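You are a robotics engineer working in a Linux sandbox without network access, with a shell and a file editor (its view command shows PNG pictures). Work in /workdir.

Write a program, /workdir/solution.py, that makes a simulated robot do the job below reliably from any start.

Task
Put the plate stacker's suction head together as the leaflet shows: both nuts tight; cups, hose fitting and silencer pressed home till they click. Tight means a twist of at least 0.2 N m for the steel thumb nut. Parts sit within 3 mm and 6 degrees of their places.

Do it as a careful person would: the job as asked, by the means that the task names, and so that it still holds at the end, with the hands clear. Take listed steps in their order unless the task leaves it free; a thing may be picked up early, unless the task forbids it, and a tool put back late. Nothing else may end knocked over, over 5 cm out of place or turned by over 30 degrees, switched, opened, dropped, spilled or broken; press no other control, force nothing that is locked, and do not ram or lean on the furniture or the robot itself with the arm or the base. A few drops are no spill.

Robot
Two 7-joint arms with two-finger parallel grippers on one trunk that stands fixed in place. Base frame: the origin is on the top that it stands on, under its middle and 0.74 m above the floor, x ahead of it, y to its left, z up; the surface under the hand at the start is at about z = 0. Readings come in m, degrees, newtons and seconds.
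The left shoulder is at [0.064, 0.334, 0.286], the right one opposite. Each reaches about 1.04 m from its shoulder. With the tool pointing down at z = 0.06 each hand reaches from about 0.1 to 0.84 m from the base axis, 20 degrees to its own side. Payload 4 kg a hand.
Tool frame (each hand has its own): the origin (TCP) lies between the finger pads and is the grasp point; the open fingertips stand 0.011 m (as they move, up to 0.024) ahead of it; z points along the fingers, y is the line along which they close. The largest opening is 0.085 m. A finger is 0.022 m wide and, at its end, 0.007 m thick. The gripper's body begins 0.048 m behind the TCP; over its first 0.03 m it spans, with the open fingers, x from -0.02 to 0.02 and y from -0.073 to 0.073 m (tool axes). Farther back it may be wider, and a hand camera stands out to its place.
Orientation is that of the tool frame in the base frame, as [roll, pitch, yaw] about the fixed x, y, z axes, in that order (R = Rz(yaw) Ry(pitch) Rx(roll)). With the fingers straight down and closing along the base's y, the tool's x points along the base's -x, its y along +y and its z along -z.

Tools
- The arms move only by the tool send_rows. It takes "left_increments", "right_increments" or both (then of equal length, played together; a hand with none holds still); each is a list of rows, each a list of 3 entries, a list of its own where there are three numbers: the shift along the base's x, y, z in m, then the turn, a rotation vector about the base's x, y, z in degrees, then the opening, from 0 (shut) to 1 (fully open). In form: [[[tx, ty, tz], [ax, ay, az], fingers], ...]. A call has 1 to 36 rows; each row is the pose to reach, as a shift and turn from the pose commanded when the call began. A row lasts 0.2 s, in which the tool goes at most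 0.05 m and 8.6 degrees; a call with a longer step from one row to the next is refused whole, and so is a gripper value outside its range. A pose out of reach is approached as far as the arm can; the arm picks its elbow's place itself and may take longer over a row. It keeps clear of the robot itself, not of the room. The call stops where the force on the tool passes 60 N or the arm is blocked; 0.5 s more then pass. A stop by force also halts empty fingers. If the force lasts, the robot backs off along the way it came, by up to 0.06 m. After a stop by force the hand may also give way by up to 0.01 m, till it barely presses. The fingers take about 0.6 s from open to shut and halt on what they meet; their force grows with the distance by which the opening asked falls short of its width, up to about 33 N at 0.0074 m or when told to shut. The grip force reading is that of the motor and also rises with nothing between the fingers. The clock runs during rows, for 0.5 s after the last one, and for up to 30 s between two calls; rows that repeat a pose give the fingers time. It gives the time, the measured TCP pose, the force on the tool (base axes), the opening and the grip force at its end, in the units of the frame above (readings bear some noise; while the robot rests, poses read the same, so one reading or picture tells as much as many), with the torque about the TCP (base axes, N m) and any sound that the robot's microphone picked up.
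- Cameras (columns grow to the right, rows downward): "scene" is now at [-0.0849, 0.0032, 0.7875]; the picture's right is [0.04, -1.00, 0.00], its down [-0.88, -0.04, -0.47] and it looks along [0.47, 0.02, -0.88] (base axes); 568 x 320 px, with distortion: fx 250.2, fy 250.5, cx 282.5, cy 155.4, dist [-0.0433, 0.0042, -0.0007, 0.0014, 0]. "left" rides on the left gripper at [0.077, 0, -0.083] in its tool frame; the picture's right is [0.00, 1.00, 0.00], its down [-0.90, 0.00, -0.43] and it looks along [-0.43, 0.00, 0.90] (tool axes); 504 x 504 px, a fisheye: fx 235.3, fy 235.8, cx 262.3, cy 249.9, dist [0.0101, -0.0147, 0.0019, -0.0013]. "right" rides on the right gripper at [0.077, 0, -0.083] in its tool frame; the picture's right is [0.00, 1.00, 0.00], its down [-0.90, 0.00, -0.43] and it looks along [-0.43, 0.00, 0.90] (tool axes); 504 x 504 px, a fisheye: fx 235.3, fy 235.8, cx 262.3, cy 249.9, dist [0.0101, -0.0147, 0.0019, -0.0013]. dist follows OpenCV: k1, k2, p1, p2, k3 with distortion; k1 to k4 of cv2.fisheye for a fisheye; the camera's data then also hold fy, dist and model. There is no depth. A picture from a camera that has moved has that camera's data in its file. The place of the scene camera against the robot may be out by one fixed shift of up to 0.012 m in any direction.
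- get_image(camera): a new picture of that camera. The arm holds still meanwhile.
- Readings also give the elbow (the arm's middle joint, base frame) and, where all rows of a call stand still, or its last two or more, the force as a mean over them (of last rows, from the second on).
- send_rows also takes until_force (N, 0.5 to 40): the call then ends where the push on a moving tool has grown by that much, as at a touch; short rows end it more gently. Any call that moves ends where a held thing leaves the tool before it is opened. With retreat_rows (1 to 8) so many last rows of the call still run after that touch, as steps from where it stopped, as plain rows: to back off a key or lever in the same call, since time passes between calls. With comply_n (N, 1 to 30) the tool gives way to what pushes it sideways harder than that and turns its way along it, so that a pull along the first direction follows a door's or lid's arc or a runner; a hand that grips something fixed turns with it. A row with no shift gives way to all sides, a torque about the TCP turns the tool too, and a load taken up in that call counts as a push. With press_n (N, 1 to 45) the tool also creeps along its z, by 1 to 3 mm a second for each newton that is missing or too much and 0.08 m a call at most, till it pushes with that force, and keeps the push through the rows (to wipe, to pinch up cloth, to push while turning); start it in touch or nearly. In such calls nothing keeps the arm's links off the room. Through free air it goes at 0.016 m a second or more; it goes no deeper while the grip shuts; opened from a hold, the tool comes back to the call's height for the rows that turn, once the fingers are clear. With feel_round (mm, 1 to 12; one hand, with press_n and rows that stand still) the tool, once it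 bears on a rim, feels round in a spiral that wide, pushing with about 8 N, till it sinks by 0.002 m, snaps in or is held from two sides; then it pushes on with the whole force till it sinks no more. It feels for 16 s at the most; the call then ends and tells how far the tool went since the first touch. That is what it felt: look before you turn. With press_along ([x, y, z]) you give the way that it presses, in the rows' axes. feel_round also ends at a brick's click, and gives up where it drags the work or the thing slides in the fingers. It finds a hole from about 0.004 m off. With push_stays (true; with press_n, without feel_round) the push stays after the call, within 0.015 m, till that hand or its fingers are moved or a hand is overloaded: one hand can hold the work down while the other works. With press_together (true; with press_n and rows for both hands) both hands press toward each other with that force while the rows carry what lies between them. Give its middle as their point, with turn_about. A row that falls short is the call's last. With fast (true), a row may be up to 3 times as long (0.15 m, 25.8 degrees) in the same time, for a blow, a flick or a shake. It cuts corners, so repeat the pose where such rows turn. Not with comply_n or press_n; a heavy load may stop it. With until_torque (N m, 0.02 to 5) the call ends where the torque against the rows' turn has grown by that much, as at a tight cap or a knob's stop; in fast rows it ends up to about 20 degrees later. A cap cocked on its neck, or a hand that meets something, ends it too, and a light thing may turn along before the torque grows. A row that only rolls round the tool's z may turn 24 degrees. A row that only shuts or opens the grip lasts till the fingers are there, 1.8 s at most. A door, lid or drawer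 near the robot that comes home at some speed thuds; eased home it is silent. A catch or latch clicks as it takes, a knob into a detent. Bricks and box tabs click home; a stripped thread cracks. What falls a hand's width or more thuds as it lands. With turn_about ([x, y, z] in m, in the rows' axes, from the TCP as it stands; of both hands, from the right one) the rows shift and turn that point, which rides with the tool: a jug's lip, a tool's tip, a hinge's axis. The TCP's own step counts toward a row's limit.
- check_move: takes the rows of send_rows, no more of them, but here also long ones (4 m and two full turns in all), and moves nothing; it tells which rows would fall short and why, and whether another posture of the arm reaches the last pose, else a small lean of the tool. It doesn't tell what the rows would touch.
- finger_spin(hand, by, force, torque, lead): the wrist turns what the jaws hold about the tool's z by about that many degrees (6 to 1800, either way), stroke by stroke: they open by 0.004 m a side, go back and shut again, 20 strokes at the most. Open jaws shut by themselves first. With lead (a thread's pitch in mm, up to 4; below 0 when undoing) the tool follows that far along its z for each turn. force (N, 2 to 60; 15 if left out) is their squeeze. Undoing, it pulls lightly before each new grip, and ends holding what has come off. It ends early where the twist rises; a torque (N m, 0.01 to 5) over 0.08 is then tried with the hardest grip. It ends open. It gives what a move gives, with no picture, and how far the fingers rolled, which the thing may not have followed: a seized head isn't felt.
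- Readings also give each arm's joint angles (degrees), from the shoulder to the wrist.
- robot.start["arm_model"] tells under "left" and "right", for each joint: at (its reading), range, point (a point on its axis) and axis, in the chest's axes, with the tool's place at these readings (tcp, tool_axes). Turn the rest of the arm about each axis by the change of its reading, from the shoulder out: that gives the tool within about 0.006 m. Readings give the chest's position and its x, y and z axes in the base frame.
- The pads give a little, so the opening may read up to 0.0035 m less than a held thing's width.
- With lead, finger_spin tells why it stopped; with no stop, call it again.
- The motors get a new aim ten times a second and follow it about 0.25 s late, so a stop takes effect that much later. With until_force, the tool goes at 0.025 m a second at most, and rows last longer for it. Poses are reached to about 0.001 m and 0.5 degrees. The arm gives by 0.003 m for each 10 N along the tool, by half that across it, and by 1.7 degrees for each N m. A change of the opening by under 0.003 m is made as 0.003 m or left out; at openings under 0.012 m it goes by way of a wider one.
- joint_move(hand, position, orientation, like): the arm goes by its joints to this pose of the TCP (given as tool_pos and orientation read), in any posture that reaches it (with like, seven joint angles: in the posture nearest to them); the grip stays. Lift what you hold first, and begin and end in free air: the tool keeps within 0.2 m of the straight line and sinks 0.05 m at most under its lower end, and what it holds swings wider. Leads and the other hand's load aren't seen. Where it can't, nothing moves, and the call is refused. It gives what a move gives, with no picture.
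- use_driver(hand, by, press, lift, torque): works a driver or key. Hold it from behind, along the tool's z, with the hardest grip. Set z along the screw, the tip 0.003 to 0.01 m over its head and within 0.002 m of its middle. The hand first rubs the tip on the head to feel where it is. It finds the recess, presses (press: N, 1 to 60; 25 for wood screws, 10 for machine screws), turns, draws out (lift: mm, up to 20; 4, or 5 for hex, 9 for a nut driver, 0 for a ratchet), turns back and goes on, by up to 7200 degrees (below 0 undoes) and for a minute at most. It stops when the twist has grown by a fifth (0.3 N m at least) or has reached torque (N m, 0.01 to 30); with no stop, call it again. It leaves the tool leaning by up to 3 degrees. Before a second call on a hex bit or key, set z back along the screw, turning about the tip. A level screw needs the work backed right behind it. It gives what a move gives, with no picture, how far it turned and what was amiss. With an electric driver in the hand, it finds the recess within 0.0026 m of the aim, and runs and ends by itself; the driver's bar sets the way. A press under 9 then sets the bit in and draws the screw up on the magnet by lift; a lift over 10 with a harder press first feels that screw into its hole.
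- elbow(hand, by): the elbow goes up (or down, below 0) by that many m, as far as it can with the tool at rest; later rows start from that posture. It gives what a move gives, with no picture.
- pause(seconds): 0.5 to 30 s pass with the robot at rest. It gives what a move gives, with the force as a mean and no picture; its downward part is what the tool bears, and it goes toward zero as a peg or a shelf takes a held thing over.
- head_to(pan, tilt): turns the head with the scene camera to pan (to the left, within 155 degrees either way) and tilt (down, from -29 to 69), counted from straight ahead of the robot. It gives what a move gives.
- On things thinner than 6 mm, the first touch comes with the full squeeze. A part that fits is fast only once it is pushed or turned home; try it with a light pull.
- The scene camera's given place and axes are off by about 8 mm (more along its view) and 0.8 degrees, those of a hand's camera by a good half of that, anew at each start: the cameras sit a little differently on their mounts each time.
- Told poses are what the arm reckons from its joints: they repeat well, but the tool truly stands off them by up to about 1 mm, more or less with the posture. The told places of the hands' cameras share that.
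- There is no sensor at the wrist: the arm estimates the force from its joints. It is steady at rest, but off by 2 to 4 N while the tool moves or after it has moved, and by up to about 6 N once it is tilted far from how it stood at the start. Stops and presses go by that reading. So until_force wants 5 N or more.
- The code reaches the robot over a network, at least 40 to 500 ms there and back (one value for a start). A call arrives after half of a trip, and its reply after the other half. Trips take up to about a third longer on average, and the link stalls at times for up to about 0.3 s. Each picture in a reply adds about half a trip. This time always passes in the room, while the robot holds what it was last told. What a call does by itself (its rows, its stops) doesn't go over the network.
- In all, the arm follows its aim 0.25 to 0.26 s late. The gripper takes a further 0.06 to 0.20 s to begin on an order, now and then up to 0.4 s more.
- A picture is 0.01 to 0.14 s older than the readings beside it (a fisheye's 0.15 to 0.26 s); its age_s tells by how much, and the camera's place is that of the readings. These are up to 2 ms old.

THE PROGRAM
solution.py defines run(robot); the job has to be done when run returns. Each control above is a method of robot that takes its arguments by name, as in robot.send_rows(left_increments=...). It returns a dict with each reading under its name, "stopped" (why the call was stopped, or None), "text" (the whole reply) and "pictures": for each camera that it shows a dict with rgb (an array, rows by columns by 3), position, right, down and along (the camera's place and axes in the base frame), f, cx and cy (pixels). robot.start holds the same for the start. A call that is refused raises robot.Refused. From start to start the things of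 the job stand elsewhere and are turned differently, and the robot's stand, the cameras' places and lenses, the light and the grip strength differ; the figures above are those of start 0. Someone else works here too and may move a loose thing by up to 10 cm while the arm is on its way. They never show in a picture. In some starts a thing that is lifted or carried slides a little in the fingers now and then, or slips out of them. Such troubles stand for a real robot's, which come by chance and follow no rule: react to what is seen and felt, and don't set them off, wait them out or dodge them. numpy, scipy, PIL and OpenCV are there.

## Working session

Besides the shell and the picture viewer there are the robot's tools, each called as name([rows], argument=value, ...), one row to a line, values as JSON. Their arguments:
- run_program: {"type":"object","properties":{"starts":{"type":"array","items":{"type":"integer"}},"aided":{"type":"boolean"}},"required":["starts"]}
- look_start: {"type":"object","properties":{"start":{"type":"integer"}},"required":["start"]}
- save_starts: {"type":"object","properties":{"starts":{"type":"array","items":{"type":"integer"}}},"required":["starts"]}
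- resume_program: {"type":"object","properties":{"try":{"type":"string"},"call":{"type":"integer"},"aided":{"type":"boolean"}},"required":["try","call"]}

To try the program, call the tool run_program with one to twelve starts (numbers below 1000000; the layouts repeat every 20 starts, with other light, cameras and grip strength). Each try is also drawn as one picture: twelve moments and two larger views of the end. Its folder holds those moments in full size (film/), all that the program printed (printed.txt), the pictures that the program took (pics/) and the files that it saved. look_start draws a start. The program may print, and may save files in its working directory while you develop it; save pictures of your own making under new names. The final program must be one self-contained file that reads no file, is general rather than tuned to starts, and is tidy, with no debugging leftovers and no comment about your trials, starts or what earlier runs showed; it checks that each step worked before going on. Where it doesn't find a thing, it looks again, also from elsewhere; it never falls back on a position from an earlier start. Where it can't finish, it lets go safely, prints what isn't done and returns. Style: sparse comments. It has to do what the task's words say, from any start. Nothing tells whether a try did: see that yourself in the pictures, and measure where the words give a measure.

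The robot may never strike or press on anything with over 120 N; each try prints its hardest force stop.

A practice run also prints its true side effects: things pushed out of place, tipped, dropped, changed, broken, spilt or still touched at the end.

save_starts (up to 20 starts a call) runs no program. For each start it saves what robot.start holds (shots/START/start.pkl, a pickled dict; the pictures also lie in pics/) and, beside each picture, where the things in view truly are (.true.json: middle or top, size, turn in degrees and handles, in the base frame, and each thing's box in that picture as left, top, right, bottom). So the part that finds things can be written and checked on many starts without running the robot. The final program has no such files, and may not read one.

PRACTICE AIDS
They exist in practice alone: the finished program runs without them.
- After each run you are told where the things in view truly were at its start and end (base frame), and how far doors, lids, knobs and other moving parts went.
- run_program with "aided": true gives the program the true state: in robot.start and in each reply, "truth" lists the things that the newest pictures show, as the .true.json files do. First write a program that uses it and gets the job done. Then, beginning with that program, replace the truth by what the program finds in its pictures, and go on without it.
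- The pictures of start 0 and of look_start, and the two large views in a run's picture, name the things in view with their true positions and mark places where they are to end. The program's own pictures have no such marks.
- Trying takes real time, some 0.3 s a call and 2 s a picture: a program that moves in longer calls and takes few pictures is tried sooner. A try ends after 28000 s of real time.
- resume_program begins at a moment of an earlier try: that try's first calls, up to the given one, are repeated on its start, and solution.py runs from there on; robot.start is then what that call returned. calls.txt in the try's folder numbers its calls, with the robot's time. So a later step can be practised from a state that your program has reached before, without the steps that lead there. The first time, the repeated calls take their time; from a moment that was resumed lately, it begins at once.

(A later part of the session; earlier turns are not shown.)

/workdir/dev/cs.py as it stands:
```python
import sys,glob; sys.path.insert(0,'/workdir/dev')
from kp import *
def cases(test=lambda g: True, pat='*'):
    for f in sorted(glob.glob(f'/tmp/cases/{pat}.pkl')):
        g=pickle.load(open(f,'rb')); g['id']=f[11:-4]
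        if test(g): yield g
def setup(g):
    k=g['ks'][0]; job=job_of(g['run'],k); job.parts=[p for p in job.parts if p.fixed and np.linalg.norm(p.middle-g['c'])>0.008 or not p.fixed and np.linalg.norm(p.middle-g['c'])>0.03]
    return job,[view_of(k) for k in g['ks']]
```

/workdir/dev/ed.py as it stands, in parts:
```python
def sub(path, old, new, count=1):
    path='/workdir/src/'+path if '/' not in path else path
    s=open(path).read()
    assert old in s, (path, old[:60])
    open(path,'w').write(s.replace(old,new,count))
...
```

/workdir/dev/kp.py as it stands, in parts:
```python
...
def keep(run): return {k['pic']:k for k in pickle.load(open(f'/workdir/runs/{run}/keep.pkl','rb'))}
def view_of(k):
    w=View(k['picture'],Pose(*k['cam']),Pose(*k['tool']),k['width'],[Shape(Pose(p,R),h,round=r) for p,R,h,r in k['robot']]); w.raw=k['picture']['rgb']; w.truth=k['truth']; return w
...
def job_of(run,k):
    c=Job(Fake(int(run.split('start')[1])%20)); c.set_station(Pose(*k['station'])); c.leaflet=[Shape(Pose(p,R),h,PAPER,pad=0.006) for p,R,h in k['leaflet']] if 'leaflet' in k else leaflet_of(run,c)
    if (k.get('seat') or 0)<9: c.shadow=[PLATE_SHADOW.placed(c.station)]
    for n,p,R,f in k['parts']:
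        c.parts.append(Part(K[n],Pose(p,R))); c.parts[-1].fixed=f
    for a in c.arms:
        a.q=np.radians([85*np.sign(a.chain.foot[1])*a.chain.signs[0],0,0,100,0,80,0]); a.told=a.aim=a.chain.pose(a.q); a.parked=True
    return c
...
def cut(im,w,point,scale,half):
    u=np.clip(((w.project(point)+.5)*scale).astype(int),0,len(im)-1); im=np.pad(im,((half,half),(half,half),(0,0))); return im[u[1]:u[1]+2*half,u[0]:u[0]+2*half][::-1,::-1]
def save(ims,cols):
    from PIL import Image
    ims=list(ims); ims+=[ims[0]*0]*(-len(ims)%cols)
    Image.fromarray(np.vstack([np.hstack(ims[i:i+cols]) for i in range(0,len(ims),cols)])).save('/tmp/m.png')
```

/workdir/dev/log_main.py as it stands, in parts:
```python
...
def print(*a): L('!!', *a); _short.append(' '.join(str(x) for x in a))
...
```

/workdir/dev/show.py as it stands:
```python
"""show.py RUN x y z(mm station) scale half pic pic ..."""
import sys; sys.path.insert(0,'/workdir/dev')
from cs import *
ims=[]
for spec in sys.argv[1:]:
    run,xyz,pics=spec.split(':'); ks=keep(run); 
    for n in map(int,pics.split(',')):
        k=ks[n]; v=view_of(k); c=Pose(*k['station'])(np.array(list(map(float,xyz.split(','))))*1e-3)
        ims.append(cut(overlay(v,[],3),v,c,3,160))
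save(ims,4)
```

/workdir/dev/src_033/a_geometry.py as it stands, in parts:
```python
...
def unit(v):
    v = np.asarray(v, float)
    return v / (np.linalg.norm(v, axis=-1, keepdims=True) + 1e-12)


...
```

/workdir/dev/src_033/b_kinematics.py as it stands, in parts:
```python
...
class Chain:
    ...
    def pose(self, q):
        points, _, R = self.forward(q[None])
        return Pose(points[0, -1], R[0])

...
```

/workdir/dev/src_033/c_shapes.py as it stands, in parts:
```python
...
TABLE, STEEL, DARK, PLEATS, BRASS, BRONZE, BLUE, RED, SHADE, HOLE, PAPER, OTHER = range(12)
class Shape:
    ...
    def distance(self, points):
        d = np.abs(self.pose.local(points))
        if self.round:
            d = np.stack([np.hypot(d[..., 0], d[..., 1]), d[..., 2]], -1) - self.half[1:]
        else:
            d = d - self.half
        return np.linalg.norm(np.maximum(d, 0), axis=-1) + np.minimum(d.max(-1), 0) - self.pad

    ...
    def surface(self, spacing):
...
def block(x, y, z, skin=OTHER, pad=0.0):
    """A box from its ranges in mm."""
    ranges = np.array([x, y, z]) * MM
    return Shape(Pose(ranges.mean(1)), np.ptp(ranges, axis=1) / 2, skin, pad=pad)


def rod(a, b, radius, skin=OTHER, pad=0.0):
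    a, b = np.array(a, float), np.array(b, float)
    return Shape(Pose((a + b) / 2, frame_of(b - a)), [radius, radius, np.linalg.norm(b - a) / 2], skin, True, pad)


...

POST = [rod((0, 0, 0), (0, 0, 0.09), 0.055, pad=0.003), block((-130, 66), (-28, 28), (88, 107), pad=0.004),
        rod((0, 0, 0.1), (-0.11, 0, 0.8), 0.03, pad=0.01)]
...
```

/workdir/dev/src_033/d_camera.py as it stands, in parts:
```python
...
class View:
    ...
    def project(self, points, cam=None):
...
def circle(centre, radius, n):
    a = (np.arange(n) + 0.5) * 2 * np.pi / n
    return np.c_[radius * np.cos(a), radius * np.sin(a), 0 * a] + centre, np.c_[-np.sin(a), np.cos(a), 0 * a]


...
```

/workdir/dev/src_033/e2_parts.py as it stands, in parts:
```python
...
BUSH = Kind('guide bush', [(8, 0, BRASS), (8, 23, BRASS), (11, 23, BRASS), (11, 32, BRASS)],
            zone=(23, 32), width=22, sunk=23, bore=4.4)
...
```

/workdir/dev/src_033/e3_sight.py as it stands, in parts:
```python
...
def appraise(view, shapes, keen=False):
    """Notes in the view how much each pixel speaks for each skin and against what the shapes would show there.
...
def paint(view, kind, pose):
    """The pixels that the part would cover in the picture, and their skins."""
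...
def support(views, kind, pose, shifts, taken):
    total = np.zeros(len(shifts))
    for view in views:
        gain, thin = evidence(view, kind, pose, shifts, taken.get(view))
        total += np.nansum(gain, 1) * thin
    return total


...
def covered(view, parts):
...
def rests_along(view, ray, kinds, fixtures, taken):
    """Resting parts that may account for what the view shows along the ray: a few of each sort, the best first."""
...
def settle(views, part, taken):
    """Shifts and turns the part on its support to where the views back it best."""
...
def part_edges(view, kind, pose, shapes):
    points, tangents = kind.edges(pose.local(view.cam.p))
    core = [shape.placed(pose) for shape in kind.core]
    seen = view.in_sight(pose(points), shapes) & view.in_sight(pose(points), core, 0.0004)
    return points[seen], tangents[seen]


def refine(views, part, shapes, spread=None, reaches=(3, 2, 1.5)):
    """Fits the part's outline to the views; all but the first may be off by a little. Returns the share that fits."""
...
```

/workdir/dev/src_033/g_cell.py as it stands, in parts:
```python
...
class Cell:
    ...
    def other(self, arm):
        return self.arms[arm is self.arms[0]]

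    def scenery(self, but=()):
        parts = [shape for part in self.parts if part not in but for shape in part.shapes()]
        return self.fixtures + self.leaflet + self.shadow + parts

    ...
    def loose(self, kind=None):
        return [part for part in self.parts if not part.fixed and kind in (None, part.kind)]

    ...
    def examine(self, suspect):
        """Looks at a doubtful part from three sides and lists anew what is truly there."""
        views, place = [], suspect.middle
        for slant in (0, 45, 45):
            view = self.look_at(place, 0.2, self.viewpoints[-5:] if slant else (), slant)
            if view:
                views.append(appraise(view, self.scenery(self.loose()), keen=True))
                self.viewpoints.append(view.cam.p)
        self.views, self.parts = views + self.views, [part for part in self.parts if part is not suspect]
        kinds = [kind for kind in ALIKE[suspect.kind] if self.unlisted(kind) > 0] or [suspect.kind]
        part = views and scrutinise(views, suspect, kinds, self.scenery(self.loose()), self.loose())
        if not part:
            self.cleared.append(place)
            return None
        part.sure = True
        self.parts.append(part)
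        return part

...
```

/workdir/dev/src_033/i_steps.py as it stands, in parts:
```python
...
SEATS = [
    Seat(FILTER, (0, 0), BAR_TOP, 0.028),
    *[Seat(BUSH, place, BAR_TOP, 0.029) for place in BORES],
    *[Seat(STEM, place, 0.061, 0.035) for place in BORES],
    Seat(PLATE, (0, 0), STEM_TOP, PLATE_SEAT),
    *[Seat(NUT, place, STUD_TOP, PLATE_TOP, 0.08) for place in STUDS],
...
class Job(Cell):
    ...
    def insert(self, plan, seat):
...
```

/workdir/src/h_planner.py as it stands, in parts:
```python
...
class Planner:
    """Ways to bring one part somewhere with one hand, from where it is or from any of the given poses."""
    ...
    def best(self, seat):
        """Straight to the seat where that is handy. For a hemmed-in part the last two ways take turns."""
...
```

```bash
cd /workdir && python dev/show.py 033_start828:-188,25,9:30,31,32,33,40,42 033_start837:14,57,100:70,71,72,73; cat > dev/t_ex7.py <<'EOF'
import sys,time; sys.path.insert(0,'/workdir/dev')
from cs import *
run='033_start828'; ks=keep(run); job=job_of(run,ks[33])
t=min((x for x in ks[33]['truth'] if x['name']=='guide bush'),key=lambda x:np.linalg.norm(np.array(x['centre'])-(0.052,0.036,0))); print(t)
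job.parts=[p for p in job.parts if np.linalg.norm(p.middle-t['centre'])>0.02]
views=[appraise(view_of(ks[n]),job.scenery(job.loose()),keen=True) for n in (31,32,33)]
fx,others=job.scenery(job.loose()),job.loose()
taken={v:covered(v,others) for v in views}
gs=rests_along(views[0],unit(np.array(t['centre'])-views[0].cam.p),[BUSH],fx,taken)
shapes=fx+[s for o in others for s in o.shapes()]
for part in gs:
    settle(views,part,taken); share=refine(views,part,shapes); pts=part.surface(.004)
    gaps=np.min([s.distance(pts)+s.pad for s in shapes if s.skin!=PAPER],0).min()
    col=[support([v],BUSH,part.pose,np.zeros((1,3)),taken)[0] for v in views]; area=[len(paint(v,BUSH,part.pose)[0]) for v in views]
    print(np.round(part.middle*1e3),np.round(part.pose.axis,2),round(share,2),round(gaps*1e3,1),np.round(col),area,[len(part_edges(v,BUSH,part.pose,shapes)[0]) for v in views])
part=gs[0]; job.parts.append(part); t0=time.time(); pl=Planner(job,part).best(SEATS[4]); print(pl and (pl.aim,pl.arm.side,np.round(pl.pick.tool.axis,2),round(pl.cost,1)),time.time()-t0)
EOF
python dev/t_ex7.py
```

```text
{'name': 'guide bush', 'centre': [0.052, 0.036, 0.009], 'size': [0.022, 0.022, 0.032], 'yaw': -83.0, 'tilt': 83, 'foot_top_z': [-0.007, 0.026]}
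[52. 36. 10.] [-0.97 -0.19  0.13] 0.62 -10.8 [1088.  506.  553.] [876, 955, 965] [67, 118, 121]
[56. 34. 16.] [ 0.  0. -1.] 0.3 -0.4 [789. 361. 355.] [563, 976, 967] [113, 142, 142]
[52. 36.  9.] [-0.97 -0.2   0.13] 0.69 -10.7 [1057.  520.  547.] [872, 940, 957] [66, 119, 119]
[50. 36. 10.] [0.99 0.04 0.13] 0.34 -10.8 [852. 373. 343.] [914, 915, 961] [103, 98, 106]
[56. 27. 10.] [0.21 0.97 0.13] 0.29 -8.3 [821. 190. 251.] [903, 959, 879] [90, 109, 98]
[58. 35. 16.] [-0.  0.  1.] 0.28 -0.2 [846. 525. 312.] [700, 1013, 999] [51, 116, 116]
None 26.145761728286743
```

View /tmp/m.png

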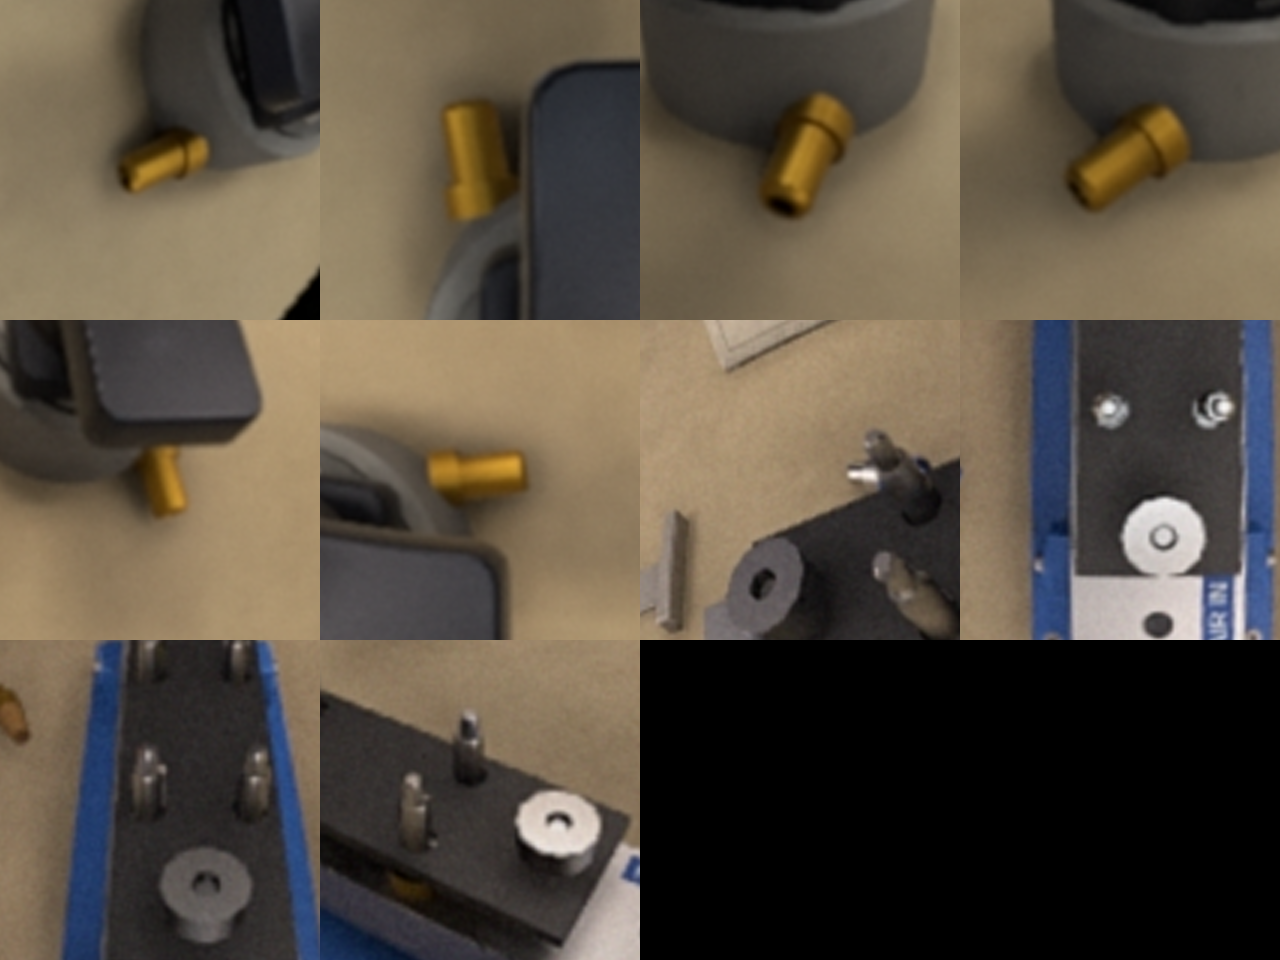

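```bash
cd /workdir && cat > /tmp/o.py <<'EOF'
import sys; sys.path.insert(0,'/workdir/dev')
from cs import *
ks=keep('033_start828'); ims=[]
for n in (30,31,32,33,40,42):
    w=view_of(ks[n]); s=3
    im=cv2.resize(np.ascontiguousarray(w.raw),None,fx=s,fy=s,interpolation=cv2.INTER_CUBIC)
    im=np.uint8(255*(im/255)**0.6)
    for r,z,c in ((.046,0,(0,255,0)),(.055,0,(255,0,0)),(.046,.045,(0,255,255)),(.055,.045,(255,0,255))):
        for u in w.project(circle((0,0,z),r,60)[0]): cv2.circle(im,tuple(int(a) for a in (u+.5)*s),1,c,-1)
    for x in np.linspace(-.03,.066,25):
        for y in (-.028,.028):
            for z in (.088,.107): cv2.circle(im,tuple(int(a) for a in (w.project(np.array([x,y,z]))+.5)*s),1,(255,255,0),-1)
    ims.append(cut(im,w,np.array([.02,.01,.03]),s,250))
save(ims,3)
EOF
python /tmp/o.py
```

```text
(no output)
```

View /tmp/m.png

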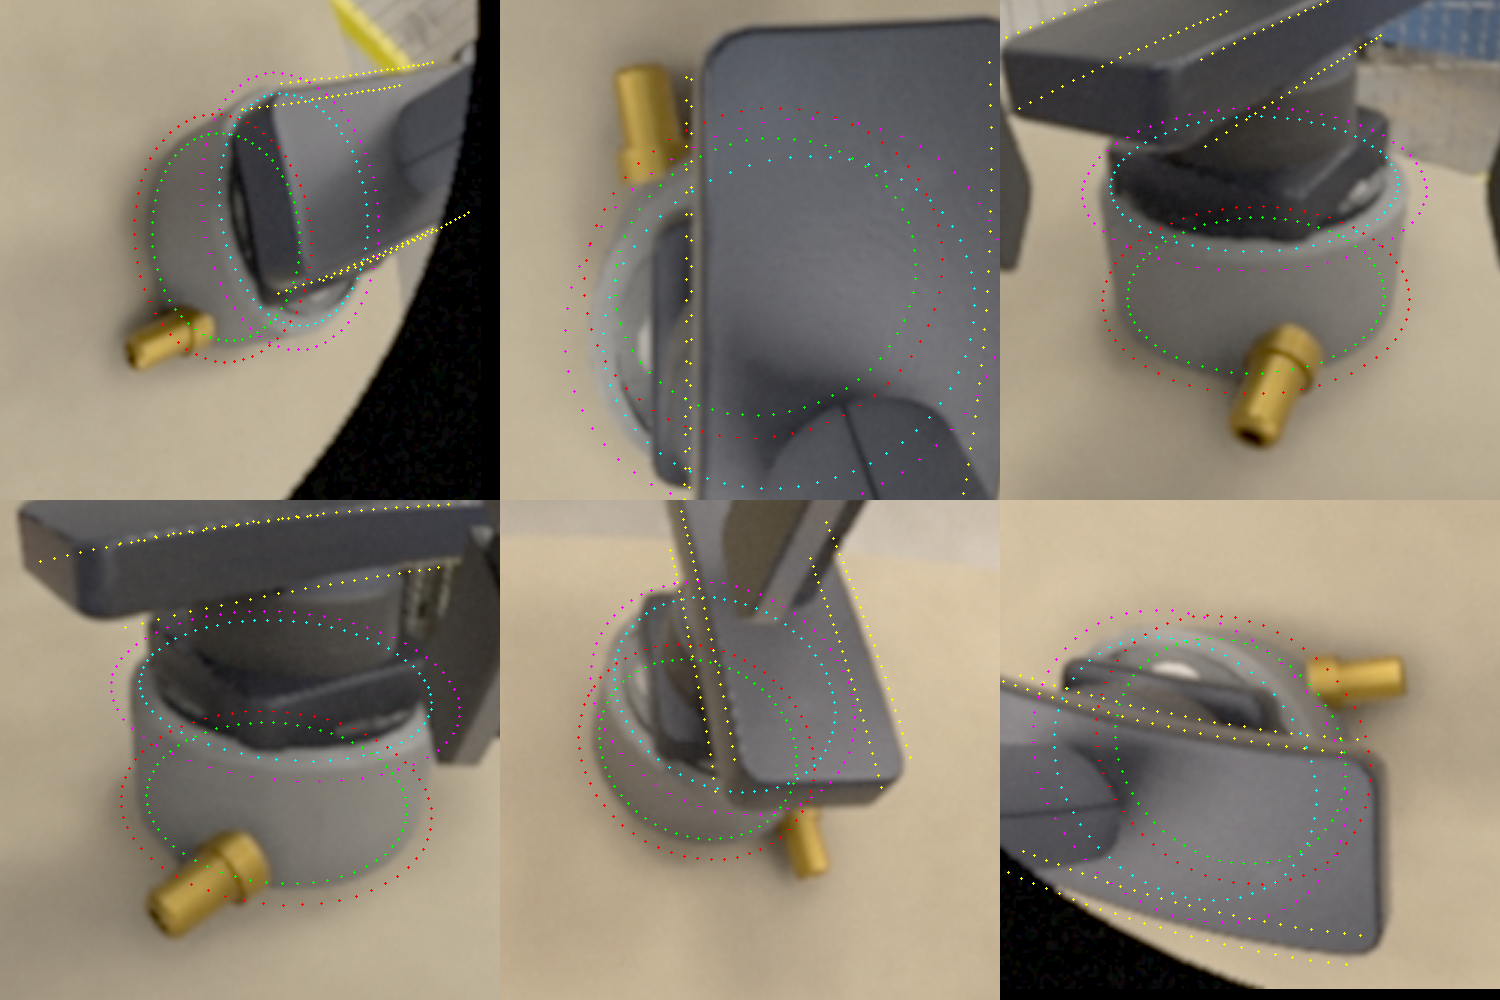

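```bash
cd /workdir && cat > /tmp/e.py <<'EOF'
import sys; sys.path.insert(0,'/workdir/dev')
from ed import *
sub('c_shapes.py',"rod((0, 0, 0), (0, 0, 0.09), 0.055, pad=0.003), block((-130, 66), (-28, 28), (88, 107), pad=0.004)","rod((0, 0, 0), (0, 0, 0.09), 0.047, pad=0.005), block((-130, 75), (-28, 28), (86, 107), pad=0.004)")
sub('g_cell.py',"""        if not part:
            self.cleared.append(place)""","""        fitted = [shape for other in self.parts if other.fixed for shape in other.shapes()]
        if not part or any(shape.distance(part.middle) < 0.002 for shape in fitted):
            self.cleared.append(place)""")
EOF
python /tmp/e.py && ./build.sh && python dev/t_ex7.py; cat runs/033*/log.txt | grep '^!!' | sort | uniq -c | sort -rn; grep -h "plan .* drag" runs/033*/log.txt | wc -l; grep -c "examined.*-> None" runs/033*/log.txt | tr '\n' ' '
```

```text
{'name': 'guide bush', 'centre': [0.052, 0.036, 0.009], 'size': [0.022, 0.022, 0.032], 'yaw': -83.0, 'tilt': 83, 'foot_top_z': [-0.007, 0.026]}
[52. 36.  9.] [-0.97 -0.18  0.13] 0.68 -3.0 [1533.  935. 1001.] [874, 954, 952] [79, 139, 142]
[51. 36. 10.] [0.99 0.03 0.13] 0.38 -2.1 [1309.  638.  593.] [923, 929, 953] [117, 112, 120]
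[52. 36.  9.] [-0.97 -0.18  0.13] 0.67 -3.0 [1544.  894.  966.] [874, 952, 955] [80, 138, 142]
[51. 35. 10.] [ 0.99 -0.05  0.13] 0.4 -2.4 [1393.  569.  470.] [919, 934, 948] [101, 113, 121]
[58. 35. 16.] [-0.  0.  1.] 0.28 -0.2 [1050.  767.  270.] [700, 1013, 999] [51, 116, 116]
[54. 34. 16.] [ 0.  0. -1.] 0.26 -0.3 [935. 743. 617.] [548, 977, 950] [128, 142, 143]
None 28.463753938674927
     24 !! thumb nut: it slipped out of the fingers
     22 !! plunger stem: it slipped out of the fingers
     20 !! suction cup: it slipped out of the fingers
     16 !! guide bush: it slipped out of the fingers
     11 !! dust filter: it slipped out of the fingers
     11 !! The suction head is assembled.
     10 !! silencer: it slipped out of the fingers
      7 !! hose fitting: it slipped out of the fingers
      5 !! keeper plate: it slipped out of the fingers
      2 !! dust filter: the fingers did not close on it
      2 !! dust filter: it is not in its seat
      2 !! dust filter: it does not go home
      1 !! thumb nut: the fingers did not close on it
      1 !! thumb nut: it is not where it was seen
      1 !! thumb nut: it is not on the thread
      1 !! silencer: it is not where it was seen
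      1 !! plunger stem: it does not show from close by
      1 !! plunger stem: it did not go in
      1 !! guide bush: the fingers did not close on it
      1 !! dust filter: it is not where it was seen
      1 !! Stopped: DEV lost.
      1 !! Not done: guide bush, plunger stem, plunger stem, plunger stem, plunger stem, keeper plate, thumb nut, thumb nut, suction cup, suction cup, suction cup, suction cup, hose fitting, silencer.
0
runs/033_start820/log.txt:0 runs/033_start822/log.txt:0 runs/033_start823/log.txt:0 runs/033_start825/log.txt:0 runs/033_start827/log.txt:3 runs/033_start828/log.txt:1 runs/033_start830/log.txt:3 runs/033_start832/log.txt:0 runs/033_start833/log.txt:0 runs/033_start834/log.txt:0 runs/033_start835/log.txt:1 runs/033_start837/log.txt:2 
```

```bash
cd /workdir && ls && wc -l src/*.py solution.py && cat build.sh
```

```text
build.sh
dev
pics
runs
shots
solution.py
src
start0
    88 src/a_geometry.py
    82 src/b_kinematics.py
   164 src/c_shapes.py
   153 src/d_camera.py
    87 src/e1_station.py
   210 src/e2_parts.py
   405 src/e3_sight.py
    99 src/f_arm.py
   343 src/g_cell.py
   213 src/h_planner.py
   329 src/i_steps.py
  2173 solution.py
  4346 total
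#!/bin/bash
cd /workdir && cat src/*.py "$@" > solution.py && python -c "import solution"
```

```bash
cd /workdir && cat src/h_planner.py
```

```text
# ---------------------------------------------------------------- choosing how to take a part and set it down

HOVER = 0.05


class Stance:
    """One way to have the tool at a part: the part's pose, the tool's, the opening, and the posture above it."""

    def __init__(self, part, tool, opening, cost):
        self.part, self.tool, self.opening, self.cost, self.q = part, tool, opening, cost, None


class Plan:
    """Its aim is to seat the part, to stage it on the table or to drag it; onward is the cost of what remains."""

    def __init__(self, aim, arm, grasp, pick, place):
        self.aim, self.arm, self.grasp, self.pick, self.place, self.onward = aim, arm, grasp, pick, place, 20.0
        self.cost = grasp.cost + pick.cost + place.cost + 0.4 * arm.parked


def rolled(kind, pose):
    """The poses that a part's symmetry makes equal; on a lying part some have their y axis level."""
    if kind is not PLATE:
        y = unit(np.cross(EZ, pose.axis)) if abs(pose.axis[2]) < 0.97 else unit(np.cross(pose.axis, EX))
        pose = Pose(pose.p, np.column_stack([np.cross(y, pose.axis), y, pose.axis]))
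    return [pose * Pose(R=about_z(roll)) for roll in kind.rolls]


def verticals(poses):
    return np.array([np.r_[pose.R[2], pose.p[2]] for pose in poses]).reshape(-1, 4)


def leanings(ups, grasp):
    """The cost of the hand's lean for each of the part's verticals; inf where it leans too far or meets the table."""
    _, y, z = (ups[:, :3] @ grasp.tool.R).T
    low = (ups[:, :3] @ grasp.corners.T).min(1) + ups[:, 3]
    return np.where((z < -0.45) & (np.abs(y) < 0.3) & (low > 0.0009), 1.5 * (1 + z) + 4 * np.abs(y), np.inf)


def free_stances(grasp, poses, shapes, margins=(0.0,), shift=None):
    """Those of the part's poses at which the hand, open by a margin, can come down from above and go on by shift."""
    leans = leanings(verticals(poses), grasp)
    pairs, best = [(poses[i], poses[i] * grasp.tool) for i in np.flatnonzero(np.isfinite(leans))], {}
    way = [rise * EZ for rise in (0, 0.006, 0.016, 0.03, HOVER)]
    way += [] if shift is None else [*np.linspace(0.2 * shift, shift, 5), shift + 0.02 * EZ, shift + HOVER * EZ]
    for rank, margin in enumerate(margins if pairs else ()):
        opening = min(0.085, grasp.width + 2 * margin)
        local, radii = gripper_spheres(opening)
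        p, R = stack([tool for _, tool in pairs])
        points = spread_out(local, p, R)
        raised = [s for s in shapes if s.skin != TABLE]
        gaps = np.array([clearance(raised, points + offset, radii + 0.003 * (radii > 0.01), 0.012) for offset in way])
        for i in np.flatnonzero((gaps.min(0) > 0.0009) & ((points[..., 2] - radii).min(1) > 0.0007)):
            cost = 1.5 * (1 - min(gaps[1:, i].min() / 0.007, 1)) ** 2 + 0.4 * rank + leans[np.isfinite(leans)][i]
            if i not in best or cost < best[i].cost:
                best[i] = Stance(*pairs[i], opening, cost)
    return list(best.values())


def best_stance(cell, arm, stances, rise, near=None):
    if not stances:
        return None
    p, R = stack([s.tool for s in stances])
    local, radii = gripper_spheres(stances[0].opening)
    points = spread_out(local[radii > 0], p, R)
    columns = [a.column() for a in cell.arms] + [cell.other(arm).upright()]
    gaps = np.minimum(*(clearance(columns, points + up * EZ, radii[radii > 0]) for up in (0, rise)))
    q, cost = cell.postures(arm, [s.tool for s in stances], (rise / 2, rise), near)
    cost = np.where(gaps > 0.004, cost + [s.cost for s in stances] + 30 * (0.03 - gaps), np.inf)
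    for failed in cell.failed:
        cost += 1.5 * (np.linalg.norm(p - failed.p, axis=1) < 0.03) * ((R * failed.R).sum((1, 2)) > 2.7)
    i = cost.argmin()
    if not np.isfinite(cost[i]):
        return None
    chosen = Stance(stances[i].part, stances[i].tool, stances[i].opening, cost[i])
    chosen.q = q[i]
    return chosen


def best_hand(cell, stances):
    options = [(arm, stance) for arm in cell.arms for stance in [best_stance(cell, arm, stances, HOVER)] if stance]
    return min(options, key=lambda option: option[1].cost + option[0].parked, default=(None, None))


def free_spots(cell, part, toward):
    """Places on the table with room around them, the handiest first and well apart from each other."""
    room = part.kind.size + 0.06
    spots = cell.station(grid(0.45, 0.025))
    shapes = [s for s in cell.scenery([part]) if s.skin != TABLE] + [arm.column() for arm in cell.arms]
    gaps = clearance(shapes, spots[:, None] + 0.008 * EZ, enough=room)
    reach = np.array([np.abs(np.linalg.norm((spots - arm.chain.foot)[:, :2], axis=1) - 0.45) for arm in cell.arms])
    cost = 8 * (room - gaps) + np.maximum(reach - 0.12, 0).sum(0) + 0.5 * np.linalg.norm(spots - toward, axis=1)
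    cost[(gaps < room - 0.04) | (TABLE_TOP.distance(cell.station.local(spots) - 0.05 * EZ) > -0.049)] = np.inf
    while np.isfinite(cost.min()):
        spot = spots[cost.argmin()]
        cost[np.linalg.norm(spots - spot, axis=1) < 0.1] = np.inf
        yield spot


class Planner:
    """Ways to bring one part somewhere with one hand, from where it is or from any of the given poses."""

    def __init__(self, cell, part, poses=None):
        self.cell, self.part, self.kind, self.shapes = cell, part, part.kind, cell.scenery([part])
        self.starts = [start for pose in poses or [part.grounded] for start in rolled(part.kind, pose)]
        self.holds, self.picks = self.kind.staging_grasps(), functools.cache(self.picks)

    def picks(self, grasp):
        stances = free_stances(grasp, self.starts, self.shapes, (0.007, 0.004, 0.002))
        return [(arm, pick) for arm in self.cell.arms for pick in [best_stance(self.cell, arm, stances, HOVER)] if pick]

    def plan(self, aim, choices, goals, rise=HOVER):
        """The cheapest way to one of the goals, coming down from rise above it, with a few of each list of grasps."""
        ends, least, plans = [pose for goal in goals for pose in rolled(self.kind, goal)], {}, []
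        sides = verticals(self.starts), verticals(ends)
        for grasps in choices:
            costs = ((g, g.cost + sum(leanings(ups, g).min(initial=np.inf) for ups in sides)) for g in grasps)
            least.update(itertools.islice((entry for entry in costs if np.isfinite(entry[1])), 0, 5, 2))
        for grasp in sorted(least, key=least.get):
            if len(plans) > 9 or any(plan.cost < least[grasp] + 0.8 for plan in plans):
                break
            poses = [pose.shifted(grasp.short * EZ) for pose in ends]
            places = free_stances(grasp, poses, self.shapes, (0.003,)) if self.picks(grasp) else []
            for arm, pick in self.picks(grasp) if places else ():
                place = best_stance(self.cell, arm, places, rise, pick.q)
                plans += [Plan(aim, arm, grasp, pick, place)] if place else []
        return min(plans, key=lambda plan: plan.cost, default=None)

    def seating(self, seat):
        return self.plan('seat', self.kind.seating_grasps(), [self.cell.station * seat.pose], seat.rise)

    def setting_down(self, goals):
        return self.plan('stage', self.holds, goals)

    def staging(self, seat):
        """A plan that sets the part down on the table as it is best seated from, or else best turned from."""
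        spots = list(itertools.islice(free_spots(self.cell, self.part, self.cell.station(seat.pose.p)), 7))
        plans, (upright, lying) = [], self.kind.steady_rests()
        topples = self.part.pose.axis[2] < -0.7 and self.kind is not NUT
        let_go = [self.kind.tipped(rest) for rest in lying] if topples else lying
        for rests, goals in ((upright, upright), (lying, let_go)):
            anyhow = self.setting_down([goal.shifted(spot) for goal in goals for spot in spots[:3]])
            for spot in spots if anyhow else ():
                there = Planner(self.cell, self.part, [rest.shifted(spot) for rest in rests])
                onward = there.seating(seat)
                if not onward and rests is lying:
                    onward = there.setting_down([rest.shifted(spot) for rest in upright])
                if not onward:
                    continue
                i = np.argmax([rest.axis @ onward.pick.part.axis for rest in rests])
                plan = self.setting_down([goals[i].shifted(spot)])
                if plan:
                    plan.onward = onward.cost + 4 * (onward.aim == 'stage')
                    plans.append(plan)
                    if plan.onward < 4 or len(plans) > 2:
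                        return min(plans, key=lambda plan: plan.onward + 0.5 * plan.cost)
        if not anyhow and self.part.pose.axis[2] < -0.95:
            anyhow = self.setting_down([self.kind.resting(frame_of(-EZ)).shifted(spot) for spot in spots[:2]])
        return min(plans, key=lambda plan: plan.onward + 0.5 * plan.cost, default=anyhow)

    def graspable(self, shift):
        poses = [start.shifted(shift) for start in self.starts]
        return any(free_stances(grasps[0], poses, self.shapes, (0.006,)) for grasps in self.holds if grasps)

    def ways_out(self):
        """Level shifts that keep the part off everything, first those that leave the fingers room around it."""
        points = self.part.surface(0.005)
        shapes = [s for s in self.shapes if top_of(s) > points[:, 2].min() + 0.003]
        shapes += [arm.column() for arm in self.cell.arms]
        shifts = np.array([far * about_z(yaw) @ EX for far in (0.02, 0.04, 0.065, 0.1) for yaw in range(0, 360, 15)])
        gaps = np.array([clearance(shapes, points + k / 10 * shifts[:, None], enough=0.05) for k in range(11)])
        ends = self.cell.station.local(self.part.middle + shifts) * (1, 1, 0) - 0.04 * EZ
        free = (gaps.min(0) > min(gaps[0, 0], 0) - 0.001) & (TABLE_TOP.distance(ends) < -0.039)
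        ways = [shifts[i] for i in np.argsort(0.1 * np.linalg.norm(shifts, axis=1) - gaps[-1]) if free[i]]
        return [*itertools.islice(filter(self.graspable, ways), 8), *ways[:12]]

    def dragging(self):
        """A plan that draws the part into the open with the shut fingertips on its top."""
        body, axis, heights = self.part.shapes(), self.part.pose.axis, self.kind.length * np.array([0.4, 0.5, 0.6])
        up = axis * np.sign(axis[2]) if abs(axis[2]) > 0.8 else unit(EZ - axis[2] * axis)
        above = self.part.pose(heights[:, None] * EZ) + up
        tops = {tuple(np.round(p - (min(s.hit(p, -up) for s in body) - 0.0012) * up, 4)) for p in above}
        poses = [Pose(top, frame_of(up) @ about_z(yaw)) for top in tops for yaw in range(0, 360, 15)]
        for shift, tilt in itertools.product(self.ways_out(), (0, 25, -25, 45)):
            grasp = Grasp(tool_at(attitude(0, tilt), 0.0, 0.0, 11 * np.sign(tilt), 0), 0.0)
            stances = free_stances(grasp, [s.part for s in free_stances(grasp, poses, body)], self.shapes, shift=shift)
            for stance in stances:
                stance.cost += 100 * np.linalg.norm(np.cross(stance.part.p - self.part.middle, up))
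            arm, pick = best_hand(self.cell, stances)
            if pick:
                place = Stance(self.part.pose.shifted(shift), pick.tool.shifted(shift), 0.0, 0.0)
                return Plan('drag', arm, grasp, pick, place)
        return None

    def freeing(self, seat):
        """A plan that stages a hemmed-in part with whichever of all the grasps has room, right up to the leaflet."""
        close, points = Planner(self.cell, self.part), self.part.surface(0.004)
        close.shapes = [Shape(s.pose, s.half, PAPER, pad=min(s.distance(points).min() + s.pad, 0))
                        if s.skin == PAPER else s for s in self.shapes]
        close.holds = [[g for g in gs if free_stances(g, self.starts, close.shapes, (0.002,))] for gs in self.holds]
        return close.staging(seat)

    def best(self, seat):
        """Straight to the seat where that is handy. For a hemmed-in part the last two ways take turns."""
        direct = self.seating(seat)
        staged = None if direct and direct.cost < 5.5 and not self.part.askew else self.staging(seat)
        if direct and not (staged and (self.part.askew or staged.onward + 1.2 < direct.cost)):
            return direct
        if self.cell.failures(self.part) % 2:
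            return staged or self.dragging() or self.freeing(seat)
        return staged or self.freeing(seat) or self.dragging()
```

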